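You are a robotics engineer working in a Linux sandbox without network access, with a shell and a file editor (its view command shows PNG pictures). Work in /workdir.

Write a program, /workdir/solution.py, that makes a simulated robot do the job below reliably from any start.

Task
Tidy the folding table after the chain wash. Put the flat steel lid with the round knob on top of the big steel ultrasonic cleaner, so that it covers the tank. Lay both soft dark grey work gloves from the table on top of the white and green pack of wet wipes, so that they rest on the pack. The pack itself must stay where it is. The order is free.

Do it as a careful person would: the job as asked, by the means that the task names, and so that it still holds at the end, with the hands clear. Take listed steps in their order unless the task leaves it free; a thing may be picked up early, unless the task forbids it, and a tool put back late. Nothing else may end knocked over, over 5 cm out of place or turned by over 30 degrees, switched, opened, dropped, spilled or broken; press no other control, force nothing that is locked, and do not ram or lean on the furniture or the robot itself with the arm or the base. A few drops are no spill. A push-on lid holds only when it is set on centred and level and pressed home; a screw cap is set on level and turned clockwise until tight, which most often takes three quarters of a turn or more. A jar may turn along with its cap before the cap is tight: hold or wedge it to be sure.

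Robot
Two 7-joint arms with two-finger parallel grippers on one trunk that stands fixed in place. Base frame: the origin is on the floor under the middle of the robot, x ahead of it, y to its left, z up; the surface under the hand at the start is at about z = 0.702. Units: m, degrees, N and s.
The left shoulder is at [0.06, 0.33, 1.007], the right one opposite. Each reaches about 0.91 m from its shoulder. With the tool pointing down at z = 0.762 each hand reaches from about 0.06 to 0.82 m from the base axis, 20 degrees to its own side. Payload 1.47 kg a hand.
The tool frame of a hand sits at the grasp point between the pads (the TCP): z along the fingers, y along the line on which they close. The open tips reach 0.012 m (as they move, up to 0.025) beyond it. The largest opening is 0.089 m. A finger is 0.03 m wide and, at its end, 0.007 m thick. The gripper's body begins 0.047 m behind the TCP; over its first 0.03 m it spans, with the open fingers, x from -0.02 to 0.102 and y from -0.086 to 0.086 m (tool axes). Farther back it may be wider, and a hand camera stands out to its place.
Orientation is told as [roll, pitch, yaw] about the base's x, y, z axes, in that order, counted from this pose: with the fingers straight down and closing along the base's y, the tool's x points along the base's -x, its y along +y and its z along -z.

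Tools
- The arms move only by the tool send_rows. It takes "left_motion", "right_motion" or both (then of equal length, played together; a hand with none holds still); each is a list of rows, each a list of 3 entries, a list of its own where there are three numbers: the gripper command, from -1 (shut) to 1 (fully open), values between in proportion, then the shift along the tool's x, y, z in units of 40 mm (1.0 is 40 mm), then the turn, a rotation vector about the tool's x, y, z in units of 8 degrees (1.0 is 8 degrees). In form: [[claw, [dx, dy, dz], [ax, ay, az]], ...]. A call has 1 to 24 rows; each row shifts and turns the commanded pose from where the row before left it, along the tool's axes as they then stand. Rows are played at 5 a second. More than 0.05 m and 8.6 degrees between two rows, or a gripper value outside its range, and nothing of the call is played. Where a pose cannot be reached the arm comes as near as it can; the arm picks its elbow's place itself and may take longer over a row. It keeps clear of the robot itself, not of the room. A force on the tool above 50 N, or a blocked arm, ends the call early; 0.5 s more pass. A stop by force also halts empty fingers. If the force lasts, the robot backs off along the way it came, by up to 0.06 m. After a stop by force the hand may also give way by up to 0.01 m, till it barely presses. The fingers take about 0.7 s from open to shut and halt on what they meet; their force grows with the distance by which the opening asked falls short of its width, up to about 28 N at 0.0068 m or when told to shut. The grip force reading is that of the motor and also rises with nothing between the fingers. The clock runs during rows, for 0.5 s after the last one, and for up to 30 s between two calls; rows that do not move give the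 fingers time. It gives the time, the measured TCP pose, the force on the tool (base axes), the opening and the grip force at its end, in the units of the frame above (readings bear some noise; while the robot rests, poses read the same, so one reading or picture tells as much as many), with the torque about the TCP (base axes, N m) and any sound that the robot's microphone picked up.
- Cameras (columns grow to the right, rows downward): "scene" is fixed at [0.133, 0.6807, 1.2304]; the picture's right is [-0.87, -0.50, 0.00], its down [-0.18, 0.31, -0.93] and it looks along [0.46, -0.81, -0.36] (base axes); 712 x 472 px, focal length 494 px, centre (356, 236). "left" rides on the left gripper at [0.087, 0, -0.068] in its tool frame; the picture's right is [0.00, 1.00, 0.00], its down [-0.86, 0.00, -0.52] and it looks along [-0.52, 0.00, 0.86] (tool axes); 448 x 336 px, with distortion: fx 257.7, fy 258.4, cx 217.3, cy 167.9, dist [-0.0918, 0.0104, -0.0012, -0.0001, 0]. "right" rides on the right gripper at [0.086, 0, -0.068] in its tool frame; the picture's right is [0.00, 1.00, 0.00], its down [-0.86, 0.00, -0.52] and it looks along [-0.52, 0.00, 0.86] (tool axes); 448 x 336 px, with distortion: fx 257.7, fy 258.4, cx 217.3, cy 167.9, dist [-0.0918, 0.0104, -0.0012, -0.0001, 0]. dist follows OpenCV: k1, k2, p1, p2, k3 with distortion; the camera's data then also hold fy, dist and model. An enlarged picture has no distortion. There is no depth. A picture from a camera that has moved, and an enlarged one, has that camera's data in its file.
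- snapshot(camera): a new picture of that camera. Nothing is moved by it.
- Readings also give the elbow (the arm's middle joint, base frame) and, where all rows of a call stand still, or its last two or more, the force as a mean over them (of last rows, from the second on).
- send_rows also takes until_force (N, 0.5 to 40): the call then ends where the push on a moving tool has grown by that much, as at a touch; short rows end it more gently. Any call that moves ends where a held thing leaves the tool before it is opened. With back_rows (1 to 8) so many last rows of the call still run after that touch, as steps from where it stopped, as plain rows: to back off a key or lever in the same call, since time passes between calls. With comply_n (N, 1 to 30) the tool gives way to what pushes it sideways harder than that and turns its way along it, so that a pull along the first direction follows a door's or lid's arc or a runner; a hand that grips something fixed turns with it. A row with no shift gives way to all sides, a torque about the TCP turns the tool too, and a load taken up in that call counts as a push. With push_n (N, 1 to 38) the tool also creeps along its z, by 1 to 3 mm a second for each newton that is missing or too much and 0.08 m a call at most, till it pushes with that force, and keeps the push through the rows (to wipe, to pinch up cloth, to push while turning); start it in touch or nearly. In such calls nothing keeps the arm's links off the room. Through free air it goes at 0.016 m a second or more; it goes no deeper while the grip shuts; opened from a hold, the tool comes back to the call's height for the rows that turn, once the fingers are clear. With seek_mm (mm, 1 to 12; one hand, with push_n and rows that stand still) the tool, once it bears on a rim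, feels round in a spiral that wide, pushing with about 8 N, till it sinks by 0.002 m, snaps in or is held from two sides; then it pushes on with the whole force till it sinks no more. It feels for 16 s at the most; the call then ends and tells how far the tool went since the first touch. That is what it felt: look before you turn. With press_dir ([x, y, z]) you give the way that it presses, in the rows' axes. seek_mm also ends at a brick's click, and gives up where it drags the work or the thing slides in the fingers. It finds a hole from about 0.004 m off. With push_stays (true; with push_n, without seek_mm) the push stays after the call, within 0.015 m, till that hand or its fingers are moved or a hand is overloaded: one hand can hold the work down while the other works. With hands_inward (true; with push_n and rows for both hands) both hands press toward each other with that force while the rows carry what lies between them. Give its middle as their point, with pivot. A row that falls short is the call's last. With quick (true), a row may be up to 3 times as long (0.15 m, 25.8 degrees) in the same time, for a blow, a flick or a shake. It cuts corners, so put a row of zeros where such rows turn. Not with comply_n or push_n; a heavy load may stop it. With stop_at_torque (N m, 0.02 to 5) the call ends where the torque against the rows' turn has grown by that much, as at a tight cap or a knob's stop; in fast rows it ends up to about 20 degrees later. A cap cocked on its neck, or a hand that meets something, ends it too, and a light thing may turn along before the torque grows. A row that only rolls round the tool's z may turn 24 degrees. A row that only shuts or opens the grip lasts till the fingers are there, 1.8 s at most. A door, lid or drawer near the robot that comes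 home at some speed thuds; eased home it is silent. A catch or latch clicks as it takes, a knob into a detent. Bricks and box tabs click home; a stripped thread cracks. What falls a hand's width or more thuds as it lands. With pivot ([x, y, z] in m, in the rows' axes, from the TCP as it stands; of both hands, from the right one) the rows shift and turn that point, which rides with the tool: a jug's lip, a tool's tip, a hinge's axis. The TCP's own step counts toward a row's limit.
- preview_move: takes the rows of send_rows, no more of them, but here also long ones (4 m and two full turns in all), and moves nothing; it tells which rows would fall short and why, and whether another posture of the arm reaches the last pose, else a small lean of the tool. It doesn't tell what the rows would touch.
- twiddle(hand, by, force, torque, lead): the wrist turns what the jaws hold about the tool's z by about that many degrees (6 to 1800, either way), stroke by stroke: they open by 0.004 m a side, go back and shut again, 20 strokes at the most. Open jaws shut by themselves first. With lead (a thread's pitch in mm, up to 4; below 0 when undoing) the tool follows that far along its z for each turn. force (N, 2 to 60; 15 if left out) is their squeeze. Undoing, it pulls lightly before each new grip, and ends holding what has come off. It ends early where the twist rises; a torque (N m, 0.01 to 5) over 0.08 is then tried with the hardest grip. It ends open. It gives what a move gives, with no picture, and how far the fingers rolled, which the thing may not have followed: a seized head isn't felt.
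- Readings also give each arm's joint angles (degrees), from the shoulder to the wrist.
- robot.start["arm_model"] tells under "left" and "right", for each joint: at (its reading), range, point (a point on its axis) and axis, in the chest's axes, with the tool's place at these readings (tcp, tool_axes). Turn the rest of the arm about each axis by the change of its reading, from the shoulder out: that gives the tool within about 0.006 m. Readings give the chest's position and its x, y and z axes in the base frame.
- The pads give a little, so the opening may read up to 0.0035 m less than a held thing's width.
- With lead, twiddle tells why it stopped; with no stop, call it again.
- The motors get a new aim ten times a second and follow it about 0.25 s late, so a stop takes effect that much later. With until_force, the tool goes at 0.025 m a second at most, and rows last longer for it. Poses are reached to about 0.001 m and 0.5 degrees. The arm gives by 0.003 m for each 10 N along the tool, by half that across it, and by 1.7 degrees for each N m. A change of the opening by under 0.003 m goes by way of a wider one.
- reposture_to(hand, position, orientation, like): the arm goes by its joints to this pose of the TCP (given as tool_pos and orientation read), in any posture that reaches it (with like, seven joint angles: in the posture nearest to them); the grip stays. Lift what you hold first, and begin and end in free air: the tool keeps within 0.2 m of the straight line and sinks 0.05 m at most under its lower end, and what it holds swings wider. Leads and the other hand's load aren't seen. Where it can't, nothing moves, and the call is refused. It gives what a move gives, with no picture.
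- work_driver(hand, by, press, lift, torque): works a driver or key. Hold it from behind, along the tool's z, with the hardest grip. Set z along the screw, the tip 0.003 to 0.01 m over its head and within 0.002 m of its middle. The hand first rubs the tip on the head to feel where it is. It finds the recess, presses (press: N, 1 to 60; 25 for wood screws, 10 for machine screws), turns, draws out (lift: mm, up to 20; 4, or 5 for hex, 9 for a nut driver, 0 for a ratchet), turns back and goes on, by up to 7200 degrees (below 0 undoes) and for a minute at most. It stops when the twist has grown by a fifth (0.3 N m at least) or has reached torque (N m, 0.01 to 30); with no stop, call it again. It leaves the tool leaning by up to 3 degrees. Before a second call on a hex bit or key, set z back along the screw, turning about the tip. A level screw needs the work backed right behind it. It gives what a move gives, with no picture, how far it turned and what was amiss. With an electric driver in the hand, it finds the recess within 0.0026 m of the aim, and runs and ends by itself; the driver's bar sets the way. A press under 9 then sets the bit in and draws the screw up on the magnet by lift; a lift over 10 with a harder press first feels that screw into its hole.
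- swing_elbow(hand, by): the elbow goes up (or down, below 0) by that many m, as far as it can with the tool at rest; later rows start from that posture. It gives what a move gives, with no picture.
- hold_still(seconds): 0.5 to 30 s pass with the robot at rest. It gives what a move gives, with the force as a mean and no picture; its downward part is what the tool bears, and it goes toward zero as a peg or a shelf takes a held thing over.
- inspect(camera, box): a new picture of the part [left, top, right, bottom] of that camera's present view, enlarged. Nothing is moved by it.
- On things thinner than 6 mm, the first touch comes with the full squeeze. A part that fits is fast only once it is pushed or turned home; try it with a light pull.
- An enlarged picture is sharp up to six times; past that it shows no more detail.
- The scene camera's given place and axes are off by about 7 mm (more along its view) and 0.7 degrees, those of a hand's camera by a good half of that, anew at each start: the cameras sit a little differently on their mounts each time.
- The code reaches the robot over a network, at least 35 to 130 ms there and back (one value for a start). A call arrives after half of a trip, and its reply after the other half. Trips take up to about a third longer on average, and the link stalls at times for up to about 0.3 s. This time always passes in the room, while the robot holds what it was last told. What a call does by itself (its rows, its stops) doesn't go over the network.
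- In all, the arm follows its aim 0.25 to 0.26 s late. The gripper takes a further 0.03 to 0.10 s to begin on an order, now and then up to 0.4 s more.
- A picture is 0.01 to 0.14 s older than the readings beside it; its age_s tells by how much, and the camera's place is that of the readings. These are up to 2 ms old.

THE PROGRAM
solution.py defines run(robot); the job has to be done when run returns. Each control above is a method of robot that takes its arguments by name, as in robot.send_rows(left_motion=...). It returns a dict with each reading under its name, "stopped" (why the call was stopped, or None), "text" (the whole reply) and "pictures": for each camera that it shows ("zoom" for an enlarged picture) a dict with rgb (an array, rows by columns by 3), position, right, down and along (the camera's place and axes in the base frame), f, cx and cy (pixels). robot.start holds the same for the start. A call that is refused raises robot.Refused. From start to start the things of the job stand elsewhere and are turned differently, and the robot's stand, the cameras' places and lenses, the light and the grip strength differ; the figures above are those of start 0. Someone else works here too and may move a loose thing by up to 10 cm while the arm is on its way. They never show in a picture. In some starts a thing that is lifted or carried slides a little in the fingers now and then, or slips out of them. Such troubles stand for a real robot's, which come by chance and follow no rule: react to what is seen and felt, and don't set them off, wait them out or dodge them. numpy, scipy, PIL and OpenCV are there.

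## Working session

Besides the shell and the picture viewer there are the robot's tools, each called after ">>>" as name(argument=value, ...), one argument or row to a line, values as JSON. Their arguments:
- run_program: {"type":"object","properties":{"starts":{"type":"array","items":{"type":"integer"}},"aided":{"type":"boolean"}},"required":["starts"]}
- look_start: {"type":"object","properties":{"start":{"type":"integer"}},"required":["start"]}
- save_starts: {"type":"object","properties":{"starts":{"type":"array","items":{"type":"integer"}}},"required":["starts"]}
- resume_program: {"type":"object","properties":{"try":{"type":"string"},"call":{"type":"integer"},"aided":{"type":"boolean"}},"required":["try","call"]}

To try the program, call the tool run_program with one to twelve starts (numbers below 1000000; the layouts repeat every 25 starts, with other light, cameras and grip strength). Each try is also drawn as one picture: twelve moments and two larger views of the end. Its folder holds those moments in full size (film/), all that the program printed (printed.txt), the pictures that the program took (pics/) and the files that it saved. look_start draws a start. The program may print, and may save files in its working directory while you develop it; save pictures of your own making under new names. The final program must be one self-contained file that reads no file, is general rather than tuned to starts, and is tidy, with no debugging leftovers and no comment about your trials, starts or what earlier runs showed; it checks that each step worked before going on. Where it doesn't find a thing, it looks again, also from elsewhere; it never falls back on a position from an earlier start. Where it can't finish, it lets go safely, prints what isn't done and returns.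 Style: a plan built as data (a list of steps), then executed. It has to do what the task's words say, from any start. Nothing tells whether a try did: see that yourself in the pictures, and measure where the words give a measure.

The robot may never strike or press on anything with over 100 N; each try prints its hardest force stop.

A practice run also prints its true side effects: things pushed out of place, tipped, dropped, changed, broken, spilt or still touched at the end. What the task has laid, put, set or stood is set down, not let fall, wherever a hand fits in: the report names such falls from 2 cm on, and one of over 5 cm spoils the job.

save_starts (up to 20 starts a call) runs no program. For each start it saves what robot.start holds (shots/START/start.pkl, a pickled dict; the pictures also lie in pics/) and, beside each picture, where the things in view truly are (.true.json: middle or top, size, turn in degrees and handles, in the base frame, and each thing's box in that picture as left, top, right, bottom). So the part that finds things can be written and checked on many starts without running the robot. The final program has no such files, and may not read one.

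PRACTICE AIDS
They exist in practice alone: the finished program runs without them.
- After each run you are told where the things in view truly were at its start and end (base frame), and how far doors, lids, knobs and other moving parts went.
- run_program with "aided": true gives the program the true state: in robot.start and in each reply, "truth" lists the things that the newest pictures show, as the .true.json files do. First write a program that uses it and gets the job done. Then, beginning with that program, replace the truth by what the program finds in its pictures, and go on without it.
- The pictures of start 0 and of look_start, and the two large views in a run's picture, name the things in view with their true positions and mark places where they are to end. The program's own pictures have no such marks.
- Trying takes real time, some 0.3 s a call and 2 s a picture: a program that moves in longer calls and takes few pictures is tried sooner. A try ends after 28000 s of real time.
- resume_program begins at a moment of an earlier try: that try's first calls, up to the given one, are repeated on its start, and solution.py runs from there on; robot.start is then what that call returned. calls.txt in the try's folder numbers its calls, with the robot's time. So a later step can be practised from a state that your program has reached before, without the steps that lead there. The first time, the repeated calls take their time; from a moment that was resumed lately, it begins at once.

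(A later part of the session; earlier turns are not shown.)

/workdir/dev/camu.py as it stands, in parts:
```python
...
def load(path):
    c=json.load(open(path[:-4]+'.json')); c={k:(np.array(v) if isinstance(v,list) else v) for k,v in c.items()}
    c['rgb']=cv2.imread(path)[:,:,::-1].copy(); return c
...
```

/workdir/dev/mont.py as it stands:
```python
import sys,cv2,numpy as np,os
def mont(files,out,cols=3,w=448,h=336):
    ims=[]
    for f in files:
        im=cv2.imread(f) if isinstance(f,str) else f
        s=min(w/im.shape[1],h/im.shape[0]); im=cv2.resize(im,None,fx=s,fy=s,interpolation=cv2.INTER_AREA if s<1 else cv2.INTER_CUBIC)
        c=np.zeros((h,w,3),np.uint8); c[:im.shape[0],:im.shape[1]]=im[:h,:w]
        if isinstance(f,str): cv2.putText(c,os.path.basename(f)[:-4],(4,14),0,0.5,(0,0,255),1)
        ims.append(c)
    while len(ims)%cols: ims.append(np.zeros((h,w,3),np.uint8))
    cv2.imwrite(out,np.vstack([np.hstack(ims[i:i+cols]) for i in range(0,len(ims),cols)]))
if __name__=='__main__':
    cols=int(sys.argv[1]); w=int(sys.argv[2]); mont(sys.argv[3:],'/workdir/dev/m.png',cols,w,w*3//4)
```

>>> run_program(
  starts=[1,2,3,4],
  aided=true,
)

```text
start 1: the program ran to its end; ended at 93 s after 71 calls; force stops 0; side effects: none; picture: runs/009_start1/film.png
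truly, at the start (base frame, m): steel lid middle [0.608, -0.35, 0.716], turned -90.0 degrees; cleaner rim top [0.718, -0.061, 0.964], turned -88.0 degrees; work glove middle [0.506, 0.204, 0.726]; wet wipes pack middle [0.45, 0.005, 0.744], turned 174.0 degrees; work glove middle [0.501, 0.212, 0.71]; wire dipping basket middle [0.655, 0.209, 0.97], turned -90.0 degrees; wipes flap middle [0.441, -0.005, 0.791], turned to -0.0 degrees (shut 0.0, open 150.0)
truly, at the end (base frame, m): steel lid middle [0.57, -0.352, 0.716], turned -90.0 degrees; cleaner rim top [0.718, -0.061, 0.964], turned -88.0 degrees; work glove middle [0.397, -0.025, 0.799]; wet wipes pack middle [0.45, 0.005, 0.744], turned 174.0 degrees; work glove middle [0.455, 0.041, 0.806]; wipes flap middle [0.441, -0.005, 0.791], turned to -0.0 degrees (shut 0.0, open 150.0); heat button middle [0.631, 0.007, 0.802], slid to -0.0 (shut 0.0, open 0.002); temperature button middle [0.632, -0.031, 0.802], slid to -0.0 (shut 0.0, open 0.002); run button middle [0.634, -0.088, 0.802], slid to -0.0 (shut 0.0, open 0.002); hotter button middle [0.596, 0.124, 0.765], slid to -0.0 (shut 0.0, open 0.002); wire dipping basket middle [0.655, 0.209, 0.97], turned -90.0 degrees; time button middle [0.635, -0.125, 0.802], slid to -0.0 (shut 0.0, open 0.002); length of bicycle chain middle [0.456, -0.2, 0.705], turned 0.0 degrees; melter power button middle [0.572, 0.151, 0.735], slid to -0.0 (shut 0.0, open 0.002); two chain link middle [0.469, -0.2, 0.705], turned to -0.0 degrees (shut 0.0, open 80.0); three chain link middle [0.482, -0.2, 0.705], turned to -0.0 degrees (shut 0.0, open 80.0)
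truly, parts that move: wipes flap turns from 0 (shut) to 150 (open) degrees: -0 at the start, -0 to -0 on the way, -0 at the end; drain valve turns from 0 (shut) to 90 (open) degrees: -0 at the start, -0 to -0 on the way, -0 at the end; time button slides from 0 (shut) to 2 (open) mm: -0 at the start, -0 to -0 on the way, -0 at the end; twenty-one chain link turns from 0 (shut) to 80 (open) degrees: 0 at the start, 0 to 0 on the way, 0 at the end; twenty-three chain link turns from 0 (shut) to 80 (open) degrees: 0 at the start, 0 to 0 on the way, 0 at the end; run button slides from 0 (shut) to 2 (open) mm: -0 at the start, -0 to -0 on the way, -0 at the end; seven chain link turns from 0 (shut) to 80 (open) degrees: -0 at the start, -0 to -0 on the way, -0 at the end; three chain link turns from 0 (shut) to 80 (open) degrees: -0 at the start, -0 to -0 on the way, -0 at the end
, 0.137, 0.7894] [-0.4, 0.1, -94.3] F [-0.2, -0.3, -0.1] T [-0.01, 0.01, -0.03] w 0.0058 17.7 q [-93.7, -37.1, 115.6, 124.9, 46.9, 48.4, 77.4] None []
left 81.8 [0.4375, 0.1359, 0.8999] [0.2, 15.0, -93.9] F [0.0, 0.8, -0.8] T [-0.01, 0.01, -0.03] w 0.0058 17.4 q [-63.1, -37.3, 88.0, 125.6, 25.8, 63.8, 95.6] None []
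# glovelift 81.8 [('steel', [0.57, -0.352, 0.716], -90.0, 0), ('work ', [0.397, -0.019, 0.799], None, None), ('wet w', [0.45, 0.005, 0.744], 174.0, 0), ('work ', [0.443, 0.22, 0.89], None, None)]
left 85.1 [0.3722, 0.0502, 0.8903] [0.0, 14.7, 173.8] F [-0.2, -0.6, 0.7] T [-0.03, -0.02, 0.02] w 0.0058 17.9 q [-17.0, -21.6, 62.8, 145.2, 17.3, 34.6, 26.4] None []
# gloveabove 85.1 [('steel', [0.57, -0.352, 0.716], -90.0, 0), ('work ', [0.397, -0.019, 0.799], None, None), ('wet w', [0.45, 0.005, 0.744], 174.0, 0), ('work ', [0.456, 0.039, 0.88], None, None)]
left 86.5 [0.373, 0.0488, 0.835] [-0.1, 15.2, 173.9] F [0.3, -0.1, 0.3] T [-0.02, 0.01, 0.04] w 0.0058 18.0 q [-35.3, -13.6, 82.6, 148.4, 8.7, 22.2, 34.6] None []
left 87.7 [0.3738, 0.0479, 0.8324] [0.0, 15.2, 173.9] F [-0.1, 0.9, 2.5] T [-0.03, -0.03, -0.01] w 0.0058 18.1 q [-37.6, -13.1, 84.8, 148.3, 7.8, 21.6, 35.4] stopped in row 3 (left hand): the force on the tool changed by as much as was asked; the commanded pose now lies on the row's line, as far along as the tool got []
left 89.6 [0.3729, 0.0489, 0.8316] [-0.1, 15.2, 174.0] F [-0.8, 0.0, -0.4] T [-0.03, -0.03, 0.0] w 0.071 0.0 q [-37.3, -13.2, 84.6, 148.5, 7.8, 21.6, 35.3] None []
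left 90.8 [0.3725, 0.05, 0.9215] [0.0, 15.3, 174.0] F [-0.6, -0.9, -0.2] T [-0.02, 0.0, -0.03] w 0.071 0.1 q [-12.6, -25.2, 57.0, 143.0, 18.1, 40.2, 25.2] None []
# glovelaid 90.8 [('steel', [0.57, -0.352, 0.716], -90.0, 0), ('work ', [0.397, -0.025, 0.799], None, None), ('wet w', [0.45, 0.005, 0.744], 174.0, 0), ('work ', [0.455, 0.041, 0.806], None, None)]
   G [0.397, -0.025, 0.799] [[0.51, -0.021, 0.802], [0.297, 0.022, 0.794], [0.291, -0.04, 0.798], [0.489, -0.08, 0.796]] 0.811
   G [0.455, 0.041, 0.806] [[0.557, 0.072, 0.799], [0.357, 0.083, 0.802], [0.354, 0.018, 0.819], [0.553, -0.001, 0.809]] 0.831
left 92.6 [0.3413, 0.0045, 1.0348] [0.2, 31.2, -179.8] F [0.0, -0.4, 0.3] T [0.01, -0.01, 0.01] w 0.0889 0.0 q [-7.9, -44.9, 56.6, 135.6, 18.3, 50.1, 38.0] None []
# final 92.6 [('steel', [0.57, -0.352, 0.716], -90.0, 0), ('work ', [0.397, -0.025, 0.799], None, None), ('wet w', [0.45, 0.005, 0.744], 174.0, 0), ('work ', [0.455, 0.041, 0.806], None, None)]

start 2: the program ran to its end; ended at 102 s after 78 calls; force stops 0; side effects: none; picture: runs/009_start2/film.png
truly, at the start (base frame, m): steel lid middle [0.449, -0.467, 0.716], turned 79.0 degrees; cleaner rim top [0.718, -0.061, 0.964], turned -88.0 degrees; work glove middle [0.506, 0.204, 0.726]; wet wipes pack middle [0.521, -0.047, 0.744], turned -88.0 degrees; work glove middle [0.501, 0.212, 0.71]; wire dipping basket middle [0.655, 0.209, 0.97], turned -90.0 degrees; wipes flap middle [0.532, -0.055, 0.791], turned to -0.0 degrees (shut 0.0, open 150.0); time button middle [0.635, -0.125, 0.802], slid to -0.0 (shut 0.0, open 0.002); run button middle [0.634, -0.088, 0.802], slid to -0.0 (shut 0.0, open 0.002); length of bicycle chain middle [0.456, -0.2, 0.705], turned 0.0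 degrees; temperature button middle [0.632, -0.031, 0.802], slid to -0.0 (shut 0.0, open 0.002); dome lid middle [0.655, 0.209, 0.833], turned -90.0 degrees; three chain link middle [0.482, -0.2, 0.705], turned to -0.0 degrees (shut 0.0, open 80.0); twenty-four chain link middle [0.469, -0.247, 0.705], turned to -0.0 degrees (shut 0.0, open 80.0); heat button middle [0.631, 0.007, 0.802], slid to -0.0 (shut 0.0, open 0.002); five chain link middle [0.507, -0.2, 0.705], turned to -0.0 degrees (shut 0.0, open 80.0)
truly, at the end (base frame, m): steel lid middle [0.72, -0.063, 0.973], turned -178.0 degrees; cleaner rim top [0.718, -0.061, 0.964], turned -88.0 degrees; work glove middle [0.562, -0.046, 0.8]; wet wipes pack middle [0.521, -0.047, 0.744], turned -88.0 degrees; work glove middle [0.508, 0.21, 0.71]; wipes flap middle [0.532, -0.055, 0.791], turned to -0.0 degrees (shut 0.0, open 150.0); temperature button middle [0.632, -0.031, 0.802], slid to -0.0 (shut 0.0, open 0.002); heat button middle [0.631, 0.007, 0.802], slid to -0.0 (shut 0.0, open 0.002); run button middle [0.634, -0.088, 0.802], slid to -0.0 (shut 0.0, open 0.002); time button middle [0.636, -0.126, 0.802], slid to -0.0 (shut 0.0, open 0.002); length of bicycle chain middle [0.456, -0.2, 0.705], turned 0.0 degrees; hotter button middle [0.597, 0.124, 0.765], slid to -0.0 (shut 0.0, open 0.002); three chain link middle [0.482, -0.2, 0.705], turned to -0.0 degrees (shut 0.0, open 80.0); wire dipping basket middle [0.656, 0.209, 0.97], turned -90.0 degrees; five chain link middle [0.507, -0.2, 0.705], turned to -0.0 degrees (shut 0.0, open 80.0); seven chain link middle [0.533, -0.2, 0.705], turned to -0.0 degrees (shut 0.0, open 80.0)
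truly, parts that move: wipes flap turns from 0 (shut) to 150 (open) degrees: -0 at the start, -0 to -0 on the way, -0 at the end; time button slides from 0 (shut) to 2 (open) mm: -0 at the start, -0 to -0 on the way, -0 at the end; run button slides from 0 (shut) to 2 (open) mm: -0 at the start, -0 to -0 on the way, -0 at the end; temperature button slides from 0 (shut) to 2 (open) mm: -0 at the start, -0 to -0 on the way, -0 at the end; three chain link turns from 0 (shut) to 80 (open) degrees: -0 at the start, -0 to -0 on the way, -0 at the end; twenty-four chain link turns from 0 (shut) to 80 (open) degrees: -0 at the start, -0 to -0 on the way, -0 at the end; heat button slides from 0 (shut) to 2 (open) mm: -0 at the start, -0 to -0 on the way, -0 at the end; five chain link turns from 0 (shut) to 80 (open) degrees: -0 at the start, -0 to -0 on the way, -0 at the end
, None)]
left 87.1 [0.5043, 0.1325, 0.7905] [0.0, 0.2, -85.1] F [0.6, 0.3, 0.5] T [-0.05, -0.02, 0.01] w 0.0 18.4 q [-31.1, 34.2, 57.5, 122.0, -41.4, 46.2, 147.6] None []
left 88.5 [0.4547, 0.1318, 0.9008] [-0.1, 14.7, -84.8] F [0.7, 1.0, -0.4] T [0.0, 0.06, 0.02] w 0.0 18.5 q [-34.0, 16.0, 70.4, 119.5, -28.0, 68.3, 145.8] None []
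# glovelift 88.5 [('steel', [0.72, -0.063, 0.973], -178.0, 2), ('work ', [0.555, -0.05, 0.8], None, None), ('wet w', [0.521, -0.047, 0.744], -88.0, 0), ('work ', [0.508, 0.21, 0.71], None, None)]
left 91.3 [0.4868, -0.1303, 0.8904] [0.1, 15.4, -88.2] F [0.0, -1.0, 0.1] T [0.01, 0.03, -0.02] w 0.0 17.9 q [28.2, 56.9, 48.3, 55.3, -45.0, 95.8, 158.4] None []
# gloveabove 91.3 [('steel', [0.72, -0.063, 0.973], -178.0, 2), ('work ', [0.555, -0.05, 0.8], None, None), ('wet w', [0.521, -0.047, 0.744], -88.0, 0), ('work ', [0.508, 0.21, 0.71], None, None)]
left 93.3 [0.49, -0.1324, 0.8351] [0.1, 15.1, -87.7] F [0.7, -0.3, 0.8] T [-0.01, 0.0, 0.0] w 0.0 18.7 q [27.5, 59.9, 46.1, 59.0, -45.4, 89.3, 160.2] None []
left 95.2 [0.4869, -0.1306, 0.8132] [0.1, 15.1, -87.7] F [-0.7, 0.6, 0.2] T [0.0, -0.01, -0.01] w 0.0 18.1 q [25.9, 61.2, 47.5, 61.9, -47.4, 87.2, 162.0] stopped in row 7 (left hand): the force on the tool changed by as much as was asked; the commanded pose now lies on the row's line, as far along as the tool got []
left 97.4 [0.4876, -0.1301, 0.8133] [-0.1, 14.9, -88.1] F [-0.1, -0.5, -0.5] T [-0.02, 0.04, 0.01] w 0.0696 0.1 q [25.7, 61.1, 47.4, 62.1, -47.3, 86.8, 161.5] None []
left 98.8 [0.4889, -0.1321, 0.9188] [-0.1, 14.9, -88.1] F [0.0, -0.4, 0.0] T [0.0, 0.02, 0.01] w 0.0696 0.0 q [30.6, 56.0, 46.4, 50.0, -42.9, 99.1, 156.1] None []
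# glovelaid 98.8 [('steel', [0.72, -0.063, 0.973], -178.0, 2), ('work ', [0.562, -0.046, 0.8], None, None), ('wet w', [0.521, -0.047, 0.744], -88.0, 0), ('work ', [0.508, 0.21, 0.71], None, None)]
   G [0.562, -0.046, 0.8] [[0.606, -0.144, 0.797], [0.591, 0.058, 0.795], [0.528, 0.062, 0.8], [0.545, -0.154, 0.802]] 0.811
   G [0.508, 0.21, 0.71] [[0.548, 0.109, 0.711], [0.529, 0.315, 0.706], [0.456, 0.305, 0.706], [0.486, 0.105, 0.707]] 0.72
left 102.0 [0.4111, -0.045, 1.0353] [0.0, 31.1, 179.8] F [-0.3, -0.1, -0.2] T [0.05, 0.02, -0.01] w 0.089 0.1 q [-44.7, 21.5, 110.5, 117.9, -54.2, 65.7, 86.5] None []
# final 102.0 [('steel', [0.72, -0.063, 0.973], -178.0, 2), ('work ', [0.562, -0.046, 0.8], None, None), ('wet w', [0.521, -0.047, 0.744], -88.0, 0), ('work ', [0.508, 0.21, 0.71], None, None)]

start 3: the program ran to its end; ended at 101 s after 78 calls; force stops 1, the hardest at 50 N; side effects: none; picture: runs/009_start3/film.png
truly, at the start (base frame, m): steel lid middle [0.459, -0.474, 0.716], turned -81.0 degrees; cleaner rim top [0.718, -0.061, 0.964], turned -88.0 degrees; work glove middle [0.506, 0.204, 0.726]; wet wipes pack middle [0.343, -0.062, 0.744], turned -7.0 degrees; work glove middle [0.501, 0.212, 0.71]; wire dipping basket middle [0.655, 0.209, 0.97], turned -90.0 degrees; wipes flap middle [0.352, -0.052, 0.791], turned to -0.0 degrees (shut 0.0, open 150.0); time button middle [0.635, -0.125, 0.802], slid to -0.0 (shut 0.0, open 0.002); twenty-four chain link middle [0.469, -0.247, 0.705], turned to -0.0 degrees (shut 0.0, open 80.0); length of bicycle chain middle [0.456, -0.2, 0.705], turned 0.0 degrees; twenty-three chain link middle [0.482, -0.247, 0.705], turned to 0.0 degrees (shut 0.0, open 80.0); three chain link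 middle [0.482, -0.2, 0.705], turned to -0.0 degrees (shut 0.0, open 80.0); twenty-one chain link middle [0.507, -0.247, 0.705], turned to 0.0 degrees (shut 0.0, open 80.0); run button middle [0.634, -0.088, 0.802], slid to -0.0 (shut 0.0, open 0.002); five chain link middle [0.507, -0.2, 0.705], turned to -0.0 degrees (shut 0.0, open 80.0); nineteen chain link middle [0.533, -0.247, 0.705], turned to -0.0 degrees (shut 0.0, open 80.0)
truly, at the end (base frame, m): steel lid middle [0.717, -0.061, 0.969], turned 2.0 degrees; cleaner rim top [0.718, -0.061, 0.964], turned -88.0 degrees; work glove middle [0.321, -0.106, 0.798]; wet wipes pack middle [0.343, -0.062, 0.744], turned -7.0 degrees; work glove middle [0.507, 0.214, 0.71]; wipes flap middle [0.352, -0.052, 0.791], turned to -0.0 degrees (shut 0.0, open 150.0); length of bicycle chain middle [0.456, -0.2, 0.705], turned 0.0 degrees; three chain link middle [0.482, -0.2, 0.705], turned to -0.0 degrees (shut 0.0, open 80.0); twenty-four chain link middle [0.469, -0.247, 0.705], turned to -0.0 degrees (shut 0.0, open 80.0); five chain link middle [0.507, -0.2, 0.705], turned to -0.0 degrees (shut 0.0, open 80.0)
truly, parts that move: wipes flap turns from 0 (shut) to 150 (open) degrees: -0 at the start, -0 to -0 on the way, -0 at the end; time button slides from 0 (shut) to 2 (open) mm: -0 at the start, -0 to -0 on the way, -0 at the end; twenty-four chain link turns from 0 (shut) to 80 (open) degrees: -0 at the start, -0 to -0 on the way, -0 at the end; twenty-three chain link turns from 0 (shut) to 80 (open) degrees: 0 at the start, 0 to 0 on the way, 0 at the end; three chain link turns from 0 (shut) to 80 (open) degrees: -0 at the start, -0 to -0 on the way, -0 at the end; twenty-one chain link turns from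 0 (shut) to 80 (open) degrees: 0 at the start, 0 to 0 on the way, 0 at the end; run button slides from 0 (shut) to 2 (open) mm: -0 at the start, -0 to -0 on the way, -0 at the end; five chain link turns from 0 (shut) to 80 (open) degrees: -0 at the start, -0 to -0 on the way, -0 at the end
e, None)]
left 87.6 [0.5048, 0.1348, 0.7884] [0.1, -0.2, -84.9] F [0.2, -0.7, 0.5] T [0.02, 0.02, 0.0] w 0.0 22.6 q [-105.0, -31.1, 127.1, 123.0, 37.1, 43.2, 92.8] None []
left 89.0 [0.4545, 0.1366, 0.9021] [0.1, 14.8, -84.1] F [-0.5, 0.2, 0.7] T [-0.02, -0.04, 0.02] w 0.0 22.0 q [-75.5, -20.4, 102.1, 121.2, 8.3, 62.7, 117.5] None []
# glovelift 89.0 [('steel', [0.717, -0.061, 0.969], 2.0, 0), ('work ', [0.321, -0.1, 0.798], None, None), ('wet w', [0.343, -0.062, 0.744], -7.0, 0), ('work ', [0.507, 0.214, 0.71], None, None)]
left 92.4 [0.2651, -0.0166, 0.8885] [-0.4, 15.0, 172.4] F [0.8, -0.3, -0.5] T [0.01, -0.02, 0.03] w 0.0 22.5 q [7.3, -20.5, 57.3, 145.9, 7.2, 37.6, 51.1] None []
# gloveabove 92.4 [('steel', [0.717, -0.061, 0.969], 2.0, 0), ('work ', [0.321, -0.1, 0.798], None, None), ('wet w', [0.343, -0.062, 0.744], -7.0, 0), ('work ', [0.507, 0.214, 0.71], None, None)]
left 93.7 [0.2656, -0.0164, 0.8367] [0.0, 14.7, 173.2] F [0.1, 0.6, -0.5] T [0.01, -0.02, 0.02] w 0.0 22.1 q [-5.3, -11.3, 70.0, 148.8, -4.1, 27.3, 61.8] None []
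left 95.6 [0.2665, -0.0155, 0.8136] [-0.1, 14.6, 173.1] F [-0.9, 0.0, -0.1] T [0.01, -0.04, 0.0] w 0.0 0.1 q [-24.8, -6.4, 88.1, 149.3, -14.7, 23.6, 70.0] stopped in row 7 (left hand): the force on the tool passed its limit at 50 N (the readings are from after the stop); the commanded pose is now the measured one []
left 97.6 [0.2664, -0.0161, 0.8133] [-0.1, 14.6, 173.1] F [0.5, 0.0, 0.4] T [0.01, 0.01, 0.0] w 0.0705 0.1 q [-25.9, -6.4, 89.2, 149.2, -14.8, 23.6, 70.1] None []
left 99.0 [0.2637, -0.0169, 0.9199] [0.1, 14.7, 173.1] F [0.6, 0.2, 0.2] T [0.02, 0.02, -0.04] w 0.0705 0.1 q [11.5, -24.1, 51.9, 143.4, 9.7, 43.7, 48.8] None []
# glovelaid 99.0 [('steel', [0.717, -0.061, 0.969], 2.0, 0), ('work ', [0.321, -0.106, 0.798], None, None), ('wet w', [0.343, -0.062, 0.744], -7.0, 0), ('work ', [0.507, 0.214, 0.71], None, None)]
   G [0.321, -0.106, 0.798] [[0.433, -0.086, 0.804], [0.216, -0.074, 0.8], [0.219, -0.137, 0.798], [0.42, -0.146, 0.79]] 0.813
   G [0.507, 0.214, 0.71] [[0.548, 0.113, 0.711], [0.529, 0.319, 0.706], [0.456, 0.309, 0.706], [0.485, 0.11, 0.707]] 0.72
left 100.5 [0.2363, -0.0607, 1.0345] [-0.1, 31.2, -179.7] F [0.0, 0.1, 0.0] T [0.03, -0.02, -0.02] w 0.0883 0.0 q [8.2, -36.9, 59.6, 128.9, 3.4, 58.0, 64.7] None []
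# final 100.5 [('steel', [0.717, -0.061, 0.969], 2.0, 0), ('work ', [0.321, -0.106, 0.798], None, None), ('wet w', [0.343, -0.062, 0.744], -7.0, 0), ('work ', [0.507, 0.214, 0.71], None, None)]

start 4: the program ran to its end; ended at 101 s after 78 calls; force stops 0; side effects: none; picture: runs/009_start4/film.png
truly, at the start (base frame, m): steel lid middle [0.494, -0.254, 0.716], turned -91.0 degrees; cleaner rim top [0.768, 0.089, 0.964], turned -88.0 degrees; work glove middle [0.556, 0.354, 0.726]; wet wipes pack middle [0.351, 0.1, 0.744], turned 8.0 degrees; work glove middle [0.551, 0.362, 0.71]; wipes flap middle [0.357, 0.112, 0.791], turned to -0.0 degrees (shut 0.0, open 150.0)
truly, at the end (base frame, m): steel lid middle [0.769, 0.09, 0.974], turned 2.0 degrees; cleaner rim top [0.768, 0.089, 0.964], turned -88.0 degrees; work glove middle [0.304, 0.06, 0.798]; wet wipes pack middle [0.351, 0.1, 0.744], turned 8.0 degrees; work glove middle [0.317, 0.137, 0.805]; wipes flap middle [0.357, 0.112, 0.791], turned to -0.0 degrees (shut 0.0, open 150.0); length of bicycle chain middle [0.506, -0.05, 0.705], turned 0.0 degrees
truly, parts that move: wipes flap turns from 0 (shut) to 150 (open) degrees: -0 at the start, -0 to -0 on the way, -0 at the end; nineteen chain link turns from 0 (shut) to 80 (open) degrees: -0 at the start, -0 to -0 on the way, -0 at the end; three chain link turns from 0 (shut) to 80 (open) degrees: -0 at the start, -0 to -0 on the way, -0 at the end; five chain link turns from 0 (shut) to 80 (open) degrees: -0 at the start, -0 to -0 on the way, -0 at the end; time button slides from 0 (shut) to 2 (open) mm: -0 at the start, -0 to -0 on the way, -0 at the end; twenty-four chain link turns from 0 (shut) to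 80 (open) degrees: -0 at the start, -0 to -0 on the way, -0 at the end; twenty-three chain link turns from 0 (shut) to 80 (open) degrees: 0 at the start, 0 to 0 on the way, 0 at the end; twenty-one chain link turns from 0 (shut) to 80 (open) degrees: 0 at the start, 0 to 0 on the way, 0 at the end
, 0.714], None, None)]
left 89.0 [0.5344, 0.2846, 0.7811] [-0.4, -0.2, -95.0] F [0.2, 0.1, 0.4] T [-0.01, 0.0, -0.01] w 0.006 19.9 q [-32.0, 23.9, 37.4, 125.8, -23.4, 37.5, 107.0] None []
left 90.6 [0.488, 0.2879, 0.8989] [0.1, 14.9, -95.2] F [-0.6, -1.0, 0.9] T [0.05, 0.01, 0.01] w 0.006 20.5 q [-29.6, -1.6, 41.5, 130.7, -17.2, 53.5, 107.3] None []
# glovelift 90.6 [('steel', [0.769, 0.09, 0.974], 2.0, 3), ('work ', [0.304, 0.061, 0.798], None, None), ('wet w', [0.351, 0.1, 0.744], 8.0, 0), ('work ', [0.503, 0.371, 0.896], None, None)]
left 93.3 [0.2646, 0.1251, 0.89] [0.0, 15.1, -172.1] F [-0.7, 0.1, -0.5] T [-0.01, -0.01, 0.03] w 0.006 20.4 q [22.0, -43.9, 34.4, 165.5, 14.6, 45.4, 48.3] None []
# gloveabove 93.3 [('steel', [0.769, 0.09, 0.974], 2.0, 3), ('work ', [0.304, 0.061, 0.798], None, None), ('wet w', [0.351, 0.1, 0.744], 8.0, 0), ('work ', [0.349, 0.129, 0.885], None, None)]
left 94.6 [0.2644, 0.1247, 0.8353] [-0.2, 14.7, -171.8] F [0.3, 1.0, 0.5] T [0.01, 0.01, 0.04] w 0.006 20.1 q [19.2, -33.6, 40.6, 169.5, 15.1, 31.5, 51.7] None []
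left 95.8 [0.2647, 0.1234, 0.8315] [-0.1, 14.8, -171.8] F [-1.0, -0.6, 2.4] T [0.01, -0.06, 0.02] w 0.006 20.3 q [18.6, -32.4, 41.4, 169.7, 14.8, 30.1, 52.2] stopped in row 3 (left hand): the force on the tool changed by as much as was asked; the commanded pose now lies on the row's line, as far along as the tool got []
left 97.7 [0.2648, 0.1241, 0.8308] [-0.1, 14.8, -171.8] F [0.2, 0.1, 0.4] T [-0.01, 0.02, 0.0] w 0.0707 0.4 q [18.6, -32.3, 41.3, 169.7, 14.8, 30.0, 52.1] None []
left 98.9 [0.2639, 0.1237, 0.9215] [0.1, 14.8, -171.8] F [0.1, 0.5, 0.1] T [-0.02, 0.05, 0.0] w 0.0707 0.3 q [22.1, -47.1, 31.7, 161.8, 13.5, 52.5, 47.4] None []
# glovelaid 98.9 [('steel', [0.769, 0.09, 0.974], 2.0, 3), ('work ', [0.304, 0.06, 0.798], None, None), ('wet w', [0.351, 0.1, 0.744], 8.0, 0), ('work ', [0.334, 0.133, 0.869], None, None)]
   G [0.304, 0.06, 0.798] [[0.407, 0.029, 0.794], [0.413, 0.091, 0.802], [0.196, 0.081, 0.794], [0.205, 0.019, 0.797]] 0.811
   G [0.334, 0.133, 0.868] [[0.415, 0.112, 0.801], [0.404, 0.185, 0.807], [0.251, 0.154, 0.933], [0.261, 0.088, 0.927]] 0.94
left 100.3 [0.2425, 0.0998, 1.0343] [0.2, 30.9, -179.8] F [0.0, 0.3, -0.9] T [0.02, 0.02, -0.02] w 0.0883 0.1 q [26.5, -62.3, 33.4, 153.6, 7.1, 62.4, 47.3] None []
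# final 100.3 [('steel', [0.769, 0.09, 0.974], 2.0, 3), ('work ', [0.304, 0.06, 0.798], None, None), ('wet w', [0.351, 0.1, 0.744], 8.0, 0), ('work ', [0.317, 0.137, 0.805], None, None)]
```

```bash
cd /workdir; short(){ sed -E "s/ T \[[^]]*\]//; s/ q \[[^]]*\]//; s/, None, None//g; s/\('wet w[^)]*\),?//; s/the force on the tool changed.*/touch/; s/ None \[\]//" | cut -c1-170; }; echo S1; grep -A14 "# lidhover" runs/009_start1/printed.txt | sed -E "s/\('work [^)]*\),?//g" | short; echo S2;  grep -A12 "# survey" runs/009_start2/printed.txt | sed -E "s/\('steel[^)]*\),?//g" | short; echo S4; grep -B2 -A3 "# lidabove" runs/009_start4/printed.txt | sed -E "s/\('work [^)]*\),?//g" | short; ls runs/009_start2
```

```text
S1
# lidhover 20.9 [('steel', [0.608, -0.35, 0.716], -90.0, 0),   ]
right 22.1 [0.6057, -0.3485, 0.7581] [-0.2, 20.1, 147.9] F [-0.4, -0.5, 1.0] w 0.0502 0.0
right 23.6 [0.6045, -0.3471, 0.738] [-0.3, 20.1, 147.8] F [0.3, -0.1, 0.2] w 0.0502 0.2
right 25.4 [0.6043, -0.3472, 0.7384] [0.2, 19.9, 148.0] F [0.1, 0.4, -0.4] w 0.0 22.9
# lidheld 25.4 [('steel', [0.57, -0.352, 0.716], -90.0, 0),   ]
right 27.2 [0.6045, -0.3496, 0.8587] [-0.1, 20.2, 147.9] F [0.9, -0.4, 0.8] w 0.0 22.8
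# lidlift 27.2 [('steel', [0.57, -0.352, 0.716], -90.0, 0),   ]
right 29.0 [0.5506, -0.3682, 1.041] [-0.4, 20.1, 148.1] F [0.3, 0.6, -0.3] w 0.0 22.5
right 33.3 [0.5507, -0.3678, 1.0405] [-0.3, 20.0, 148.1] F [-0.2, -0.7, -0.8] w 0.0887 0.1
right 35.0 [0.3995, -0.3289, 1.1481] [-0.1, 31.0, 179.9] F [0.7, -0.3, 0.3] w 0.0887 0.0
# lidlost 35.0 [('steel', [0.57, -0.352, 0.716], -90.0, 0),   ]
right 36.7 [0.3008, -0.4205, 1.1527] [0.3, 14.9, -179.9] F [0.4, 0.7, -0.1] w 0.0887 0.0
left 40.3 [0.3306, 0.1503, 1.0993] [0.2, 36.2, -179.8] F [-0.3, 0.8, 0.9] w 0.089 0.1
# survey 40.3 [('steel', [0.57, -0.352, 0.716], -90.0, 0),   ]
left 43.7 [0.4974, 0.116, 0.9348] [-0.4, 15.1, -94.9] F [0.3, 0.4, 0.8] w 0.0838 0.1
S2
# survey 47.8 [ ('work ', [0.506, 0.204, 0.726]),  ('work ', [0.501, 0.212, 0.71])]
left 50.8 [0.4993, 0.1149, 0.9337] [-0.2, 15.1, -94.4] F [0.0, 0.0, 1.0] w 0.0841 0.0
# glovenear 50.8 [ ('work ', [0.506, 0.204, 0.726]),  ('work ', [0.501, 0.212, 0.71])]
left 52.1 [0.499, 0.1236, 0.8315] [0.1, 0.1, -95.0] F [0.3, 0.7, -1.0] w 0.0841 0.1
# glovehover 52.1 [ ('work ', [0.506, 0.204, 0.726]),  ('work ', [0.501, 0.212, 0.71])]
left 53.1 [0.5016, 0.124, 0.7661] [0.1, -0.2, -94.6] F [-0.2, 0.1, -0.2] w 0.0841 0.0
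left 55.3 [0.4986, 0.1251, 0.7292] [0.2, -0.2, -94.6] F [0.7, 0.3, 0.4] w 0.0841 0.2
left 58.5 [0.4994, 0.1242, 0.7422] [0.2, -0.3, -94.8] F [-0.8, 0.2, 6.1] w 0.014 23.8
# gloveheld 58.5 [ ('work ', [0.507, 0.204, 0.733]),  ('work ', [0.505, 0.211, 0.712])]
left 59.6 [0.4888, 0.1241, 0.7882] [0.0, 0.2, -94.8] F [0.2, 0.3, 0.6] w 0.0132 21.4
left 61.0 [0.441, 0.1249, 0.8984] [0.0, 15.1, -94.3] F [0.5, -0.1, -0.1] w 0.0132 21.7
# glovelift 61.0 [ ('work ', [0.443, 0.199, 0.882]),  ('work ', [0.508, 0.21, 0.71])]
left 63.6 [0.5498, -0.1151, 0.8916] [-0.2, 14.9, -88.5] F [0.3, -0.3, -0.8] w 0.0132 22.1
--
# survey 74.0 [ ('work ', [0.555, -0.05, 0.8]),  ('work ', [0.508, 0.21, 0.71])]
left 78.2 [0.5139, 0.122, 0.9189] [-0.3, 15.1, -85.1] F [-0.2, 0.1, -0.6] w 0.0842 0.2
# glovenear 78.2 [ ('work ', [0.555, -0.05, 0.8]),  ('work ', [0.508, 0.21, 0.71])]
left 79.6 [0.5139, 0.1296, 0.8292] [0.2, 0.2, -85.1] F [-0.8, -0.5, -0.1] w 0.0842 0.1
# glovehover 79.6 [ ('work ', [0.555, -0.05, 0.8]),  ('work ', [0.508, 0.21, 0.71])]
left 80.8 [0.5164, 0.132, 0.7655] [0.0, -0.3, -85.1] F [-0.2, 0.1, -0.3] w 0.0842 0.0
left 82.8 [0.515, 0.1304, 0.742] [0.3, -0.2, -85.2] F [-0.5, -0.7, 0.6] w 0.0842 0.1 stopped in row 7 (left hand): touch
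left 86.0 [0.5149, 0.1287, 0.7526] [0.0, -0.3, -85.1] F [-0.2, -0.1, -0.2] w 0.0 18.6
# gloveheld 86.0 [ ('work ', [0.555, -0.05, 0.8]),  ('work ', [0.508, 0.21, 0.71])]
left 87.1 [0.5043, 0.1325, 0.7905] [0.0, 0.2, -85.1] F [0.6, 0.3, 0.5] w 0.0 18.4
left 88.5 [0.4547, 0.1318, 0.9008] [-0.1, 14.7, -84.8] F [0.7, 1.0, -0.4] w 0.0 18.5
# glovelift 88.5 [ ('work ', [0.555, -0.05, 0.8]),  ('work ', [0.508, 0.21, 0.71])]
left 91.3 [0.4868, -0.1303, 0.8904] [0.1, 15.4, -88.2] F [0.0, -1.0, 0.1] w 0.0 17.9
S4
# lidcarry 33.6 [('steel', [0.708, 0.027, 1.01], 1.0, 0),   ]
right 34.9 [0.7632, 0.0872, 1.0232] [0.2, 40.1, -140.0] F [-0.3, -0.8, -1.8] w 0.0235 28.1
# lidabove 34.9 [('steel', [0.766, 0.09, 0.997], 1.0, 0),   ]
right 36.0 [0.7657, 0.0853, 1.0223] [-0.4, 40.0, -139.0] F [0.1, 0.2, -3.4] w 0.0235 28.1
right 38.0 [0.766, 0.0872, 1.0005] [0.4, 40.2, -138.6] F [-0.2, 0.0, -1.3] w 0.024 27.5 stopped in row 7 (right hand): touch
# liddown 38.0 [('steel', [0.769, 0.09, 0.974], 2.0, 3),   ]
calls.txt
film
film.png
pics
printed.txt
solution.py
v01_start.pkl
v02_start.pkl
v03_left90.pkl
v04_lid0.pkl
v05_lid90.pkl
v06_lid180.pkl
v07_rim.pkl
v08_lidnear.pkl
v09_lidhover.pkl
v10_lidheld.pkl
v11_lidlift.pkl
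v12_lidcarry.pkl
v13_lidabove.pkl
v14_liddown.pkl
v15_liddone.pkl
v16_survey.pkl
v17_glovenear.pkl
v18_glovehover.pkl
v19_gloveheld.pkl
v20_glovelift.pkl
v21_gloveabove.pkl
v22_glovelaid.pkl
v23_survey.pkl
v24_glovenear.pkl
v25_glovehover.pkl
v26_gloveheld.pkl
v27_glovelift.pkl
v28_gloveabove.pkl
v29_glovelaid.pkl
v30_final.pkl
```

```bash
cd /workdir; cat > dev/vm.py <<'E'
import sys,pickle,cv2,os
sys.path.insert(0,'/workdir/dev')
from mont import mont
ims=[]
for f in sys.argv[3:]:
    im=pickle.load(open(f,'rb'))['pic']['rgb'][:,:,::-1].copy()
    cv2.putText(im,f.split('start',1)[1][:-4],(4,14),0,0.5,(0,0,255),1); ims.append(im)
w=int(sys.argv[2]); mont(ims,'/workdir/dev/m.png',int(sys.argv[1]),w,w*3//4)
E
python3 dev/vm.py 4 448 runs/009_start2/v{16,18,19,20,24,25,26,21}_* runs/009_start3/v{25,26}_* runs/009_start4/v{26,29}_*; grep -A4 "# glovehover" runs/009_start3/printed.txt | tail -4 | cut -c1-200
```

```text
left 81.7 [0.5137, 0.1349, 0.7645] [-0.1, -0.1, -84.9] F [-0.1, 0.0, -0.1] T [0.02, -0.03, 0.01] w 0.0843 0.0 q [-110.3, -34.4, 132.4, 120.9, 39.4, 41.4, 91.1] None []
left 83.4 [0.514, 0.1345, 0.746] [0.1, -0.1, -84.8] F [0.7, 0.0, -0.4] T [0.01, 0.0, -0.03] w 0.0843 0.1 q [-111.6, -37.0, 134.3, 120.5, 42.5, 39.8, 89.2] stopped in row 6 (left hand): the force on th
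left 86.5 [0.5142, 0.1344, 0.7576] [0.1, -0.2, -84.9] F [-0.2, -0.5, 1.2] T [-0.02, 0.0, -0.01] w 0.0 22.3 q [-110.3, -35.7, 132.6, 120.6, 41.2, 41.0, 90.0] None []
# gloveheld 86.5 [('steel', [0.717, -0.061, 0.969], 2.0, 0), ('work ', [0.321, -0.1, 0.798], None, None), ('wet w', [0.343, -0.062, 0.744], -7.0, 0), ('work ', [0.507, 0.214, 0.71], None, None)]
```

View /workdir/dev/m.png

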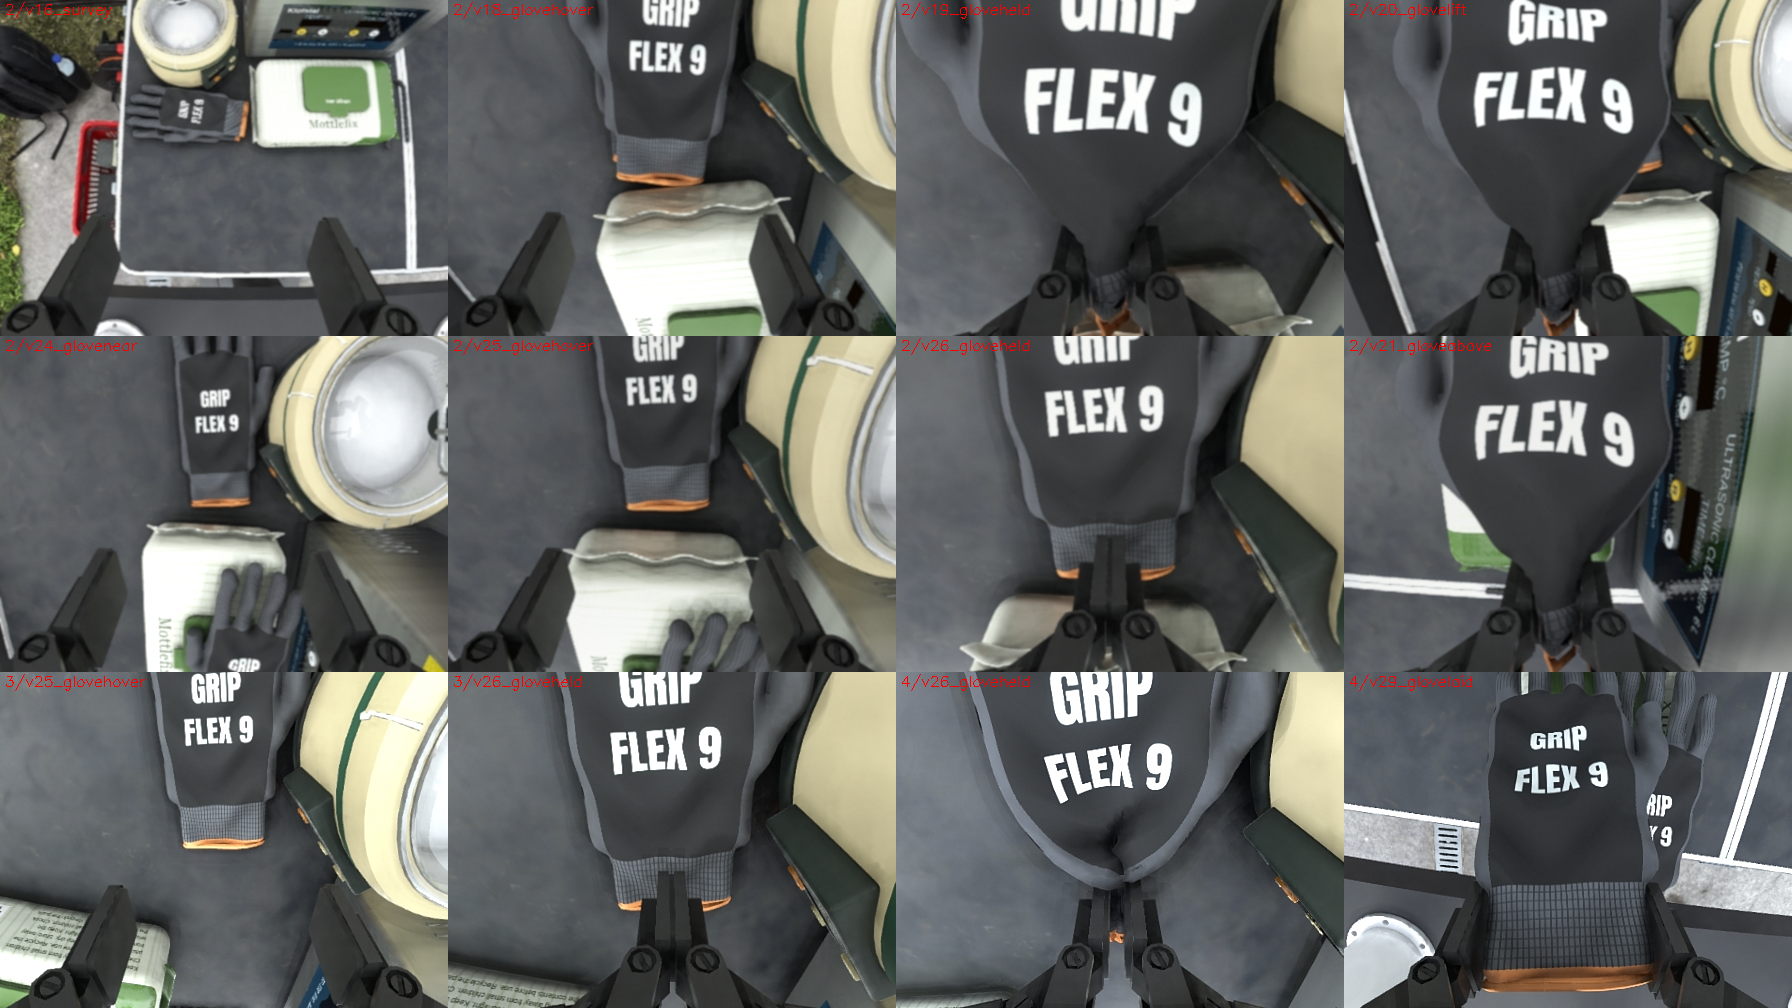

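```bash
cd /workdir; short(){ sed -E "s/ T \[[^]]*\]//; s/ q \[[^]]*\]//; s/, None, None//g; s/\('wet w[^)]*\),?//; s/the force on the tool changed.*/touch/; s/ None \[\]//;s/\('steel[^)]*\),?//g" | cut -c1-150; }; for s in 1 4; do echo S$s; grep -A13 "# gloveheld" runs/009_start$s/printed.txt | head -13 | short; done; python3 dev/vm.py 4 448 runs/009_start4/v{20,21,22,30}_* runs/009_start{1,2,3,4}/v07_*
```

```text
S1
# gloveheld 52.5 [ ('work ', [0.507, 0.203, 0.727]),  ('work ', [0.506, 0.214, 0.709])]
left 53.7 [0.4881, 0.1248, 0.7848] [0.0, 0.1, -94.7] F [0.7, 0.6, -0.2] w 0.008 27.3
left 55.1 [0.4395, 0.125, 0.9005] [0.0, 14.5, -94.4] F [0.4, -0.5, -0.7] w 0.008 26.8
# glovelift 55.1 [ ('work ', [0.444, 0.208, 0.9]),  ('work ', [0.504, 0.215, 0.71])]
left 58.3 [0.3652, -0.0224, 0.89] [-0.5, 15.1, 173.8] F [1.0, 0.6, 0.2] w 0.008 26.8
# gloveabove 58.3 [ ('work ', [0.448, -0.027, 0.891]),  ('work ', [0.504, 0.215, 0.71])]
left 59.7 [0.3642, -0.0228, 0.8341] [0.2, 14.9, 173.8] F [-0.8, 0.6, -0.5] w 0.008 26.8
left 61.1 [0.3632, -0.0228, 0.8271] [0.2, 14.9, 173.8] F [-0.5, 0.5, 2.3] w 0.008 26.9 stopped in row 4 (left hand): touch
left 63.1 [0.3642, -0.0218, 0.8262] [0.2, 14.9, 173.8] F [0.6, 0.3, 0.0] w 0.0701 0.5
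left 64.6 [0.3652, -0.0217, 0.9192] [0.3, 14.9, 173.9] F [0.4, -0.1, 0.8] w 0.0701 0.6
# glovelaid 64.6 [ ('work ', [0.434, -0.031, 0.867]),  ('work ', [0.504, 0.215, 0.71])]
   G [0.434, -0.03, 0.868] [[0.521, -0.022, 0.795], [0.357, 0.014, 0.921], [0.351, -0.052, 0.931], [0.494, -0.088, 0.808]] 0.938
   G [0.504, 0.215, 0.71] [[0.528, 0.109, 0.711], [0.544, 0.315, 0.706], [0.47, 0.318, 0.706], [0.465, 0.116, 0.707]] 0.72
S4
# gloveheld 62.3 [ ('work ', [0.555, 0.353, 0.732]),  ('work ', [0.556, 0.364, 0.709])]
left 63.6 [0.537, 0.2754, 0.7842] [0.2, -0.1, -94.7] F [0.0, -0.2, 1.1] w 0.007 26.2
left 65.1 [0.4896, 0.2745, 0.8993] [-0.2, 15.1, -94.9] F [-0.1, -0.1, 0.2] w 0.007 25.8
# glovelift 65.1 [ ('work ', [0.49, 0.357, 0.903]),  ('work ', [0.554, 0.365, 0.71])]
left 67.9 [0.2758, 0.051, 0.8923] [0.3, 14.7, -171.9] F [0.3, 0.2, 0.2] w 0.007 25.8
# gloveabove 67.9 [ ('work ', [0.356, 0.071, 0.894]),  ('work ', [0.554, 0.365, 0.71])]
left 69.2 [0.2747, 0.0541, 0.8338] [0.0, 15.1, -172.0] F [-0.3, 0.7, -0.9] w 0.007 25.5
left 70.6 [0.2756, 0.0529, 0.8261] [0.0, 15.1, -171.9] F [0.1, 0.7, 1.5] w 0.007 25.8 stopped in row 4 (left hand): touch
left 72.4 [0.275, 0.0537, 0.8254] [0.0, 15.1, -171.9] F [0.0, 0.2, -0.8] w 0.0705 0.3
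left 73.8 [0.2743, 0.0524, 0.9208] [0.1, 15.1, -171.9] F [-0.6, -0.2, 0.3] w 0.0705 0.3
# glovelaid 73.8 [ ('work ', [0.34, 0.062, 0.869]),  ('work ', [0.554, 0.365, 0.71])]
   G [0.34, 0.062, 0.869] [[0.417, 0.03, 0.803], [0.421, 0.093, 0.796], [0.261, 0.086, 0.934], [0.269, 0.02, 0.938]] 0.946
   G [0.554, 0.365, 0.71] [[0.595, 0.464, 0.706], [0.521, 0.468, 0.706], [0.514, 0.266, 0.707], [0.576, 0.258, 0.711]] 0.72
```

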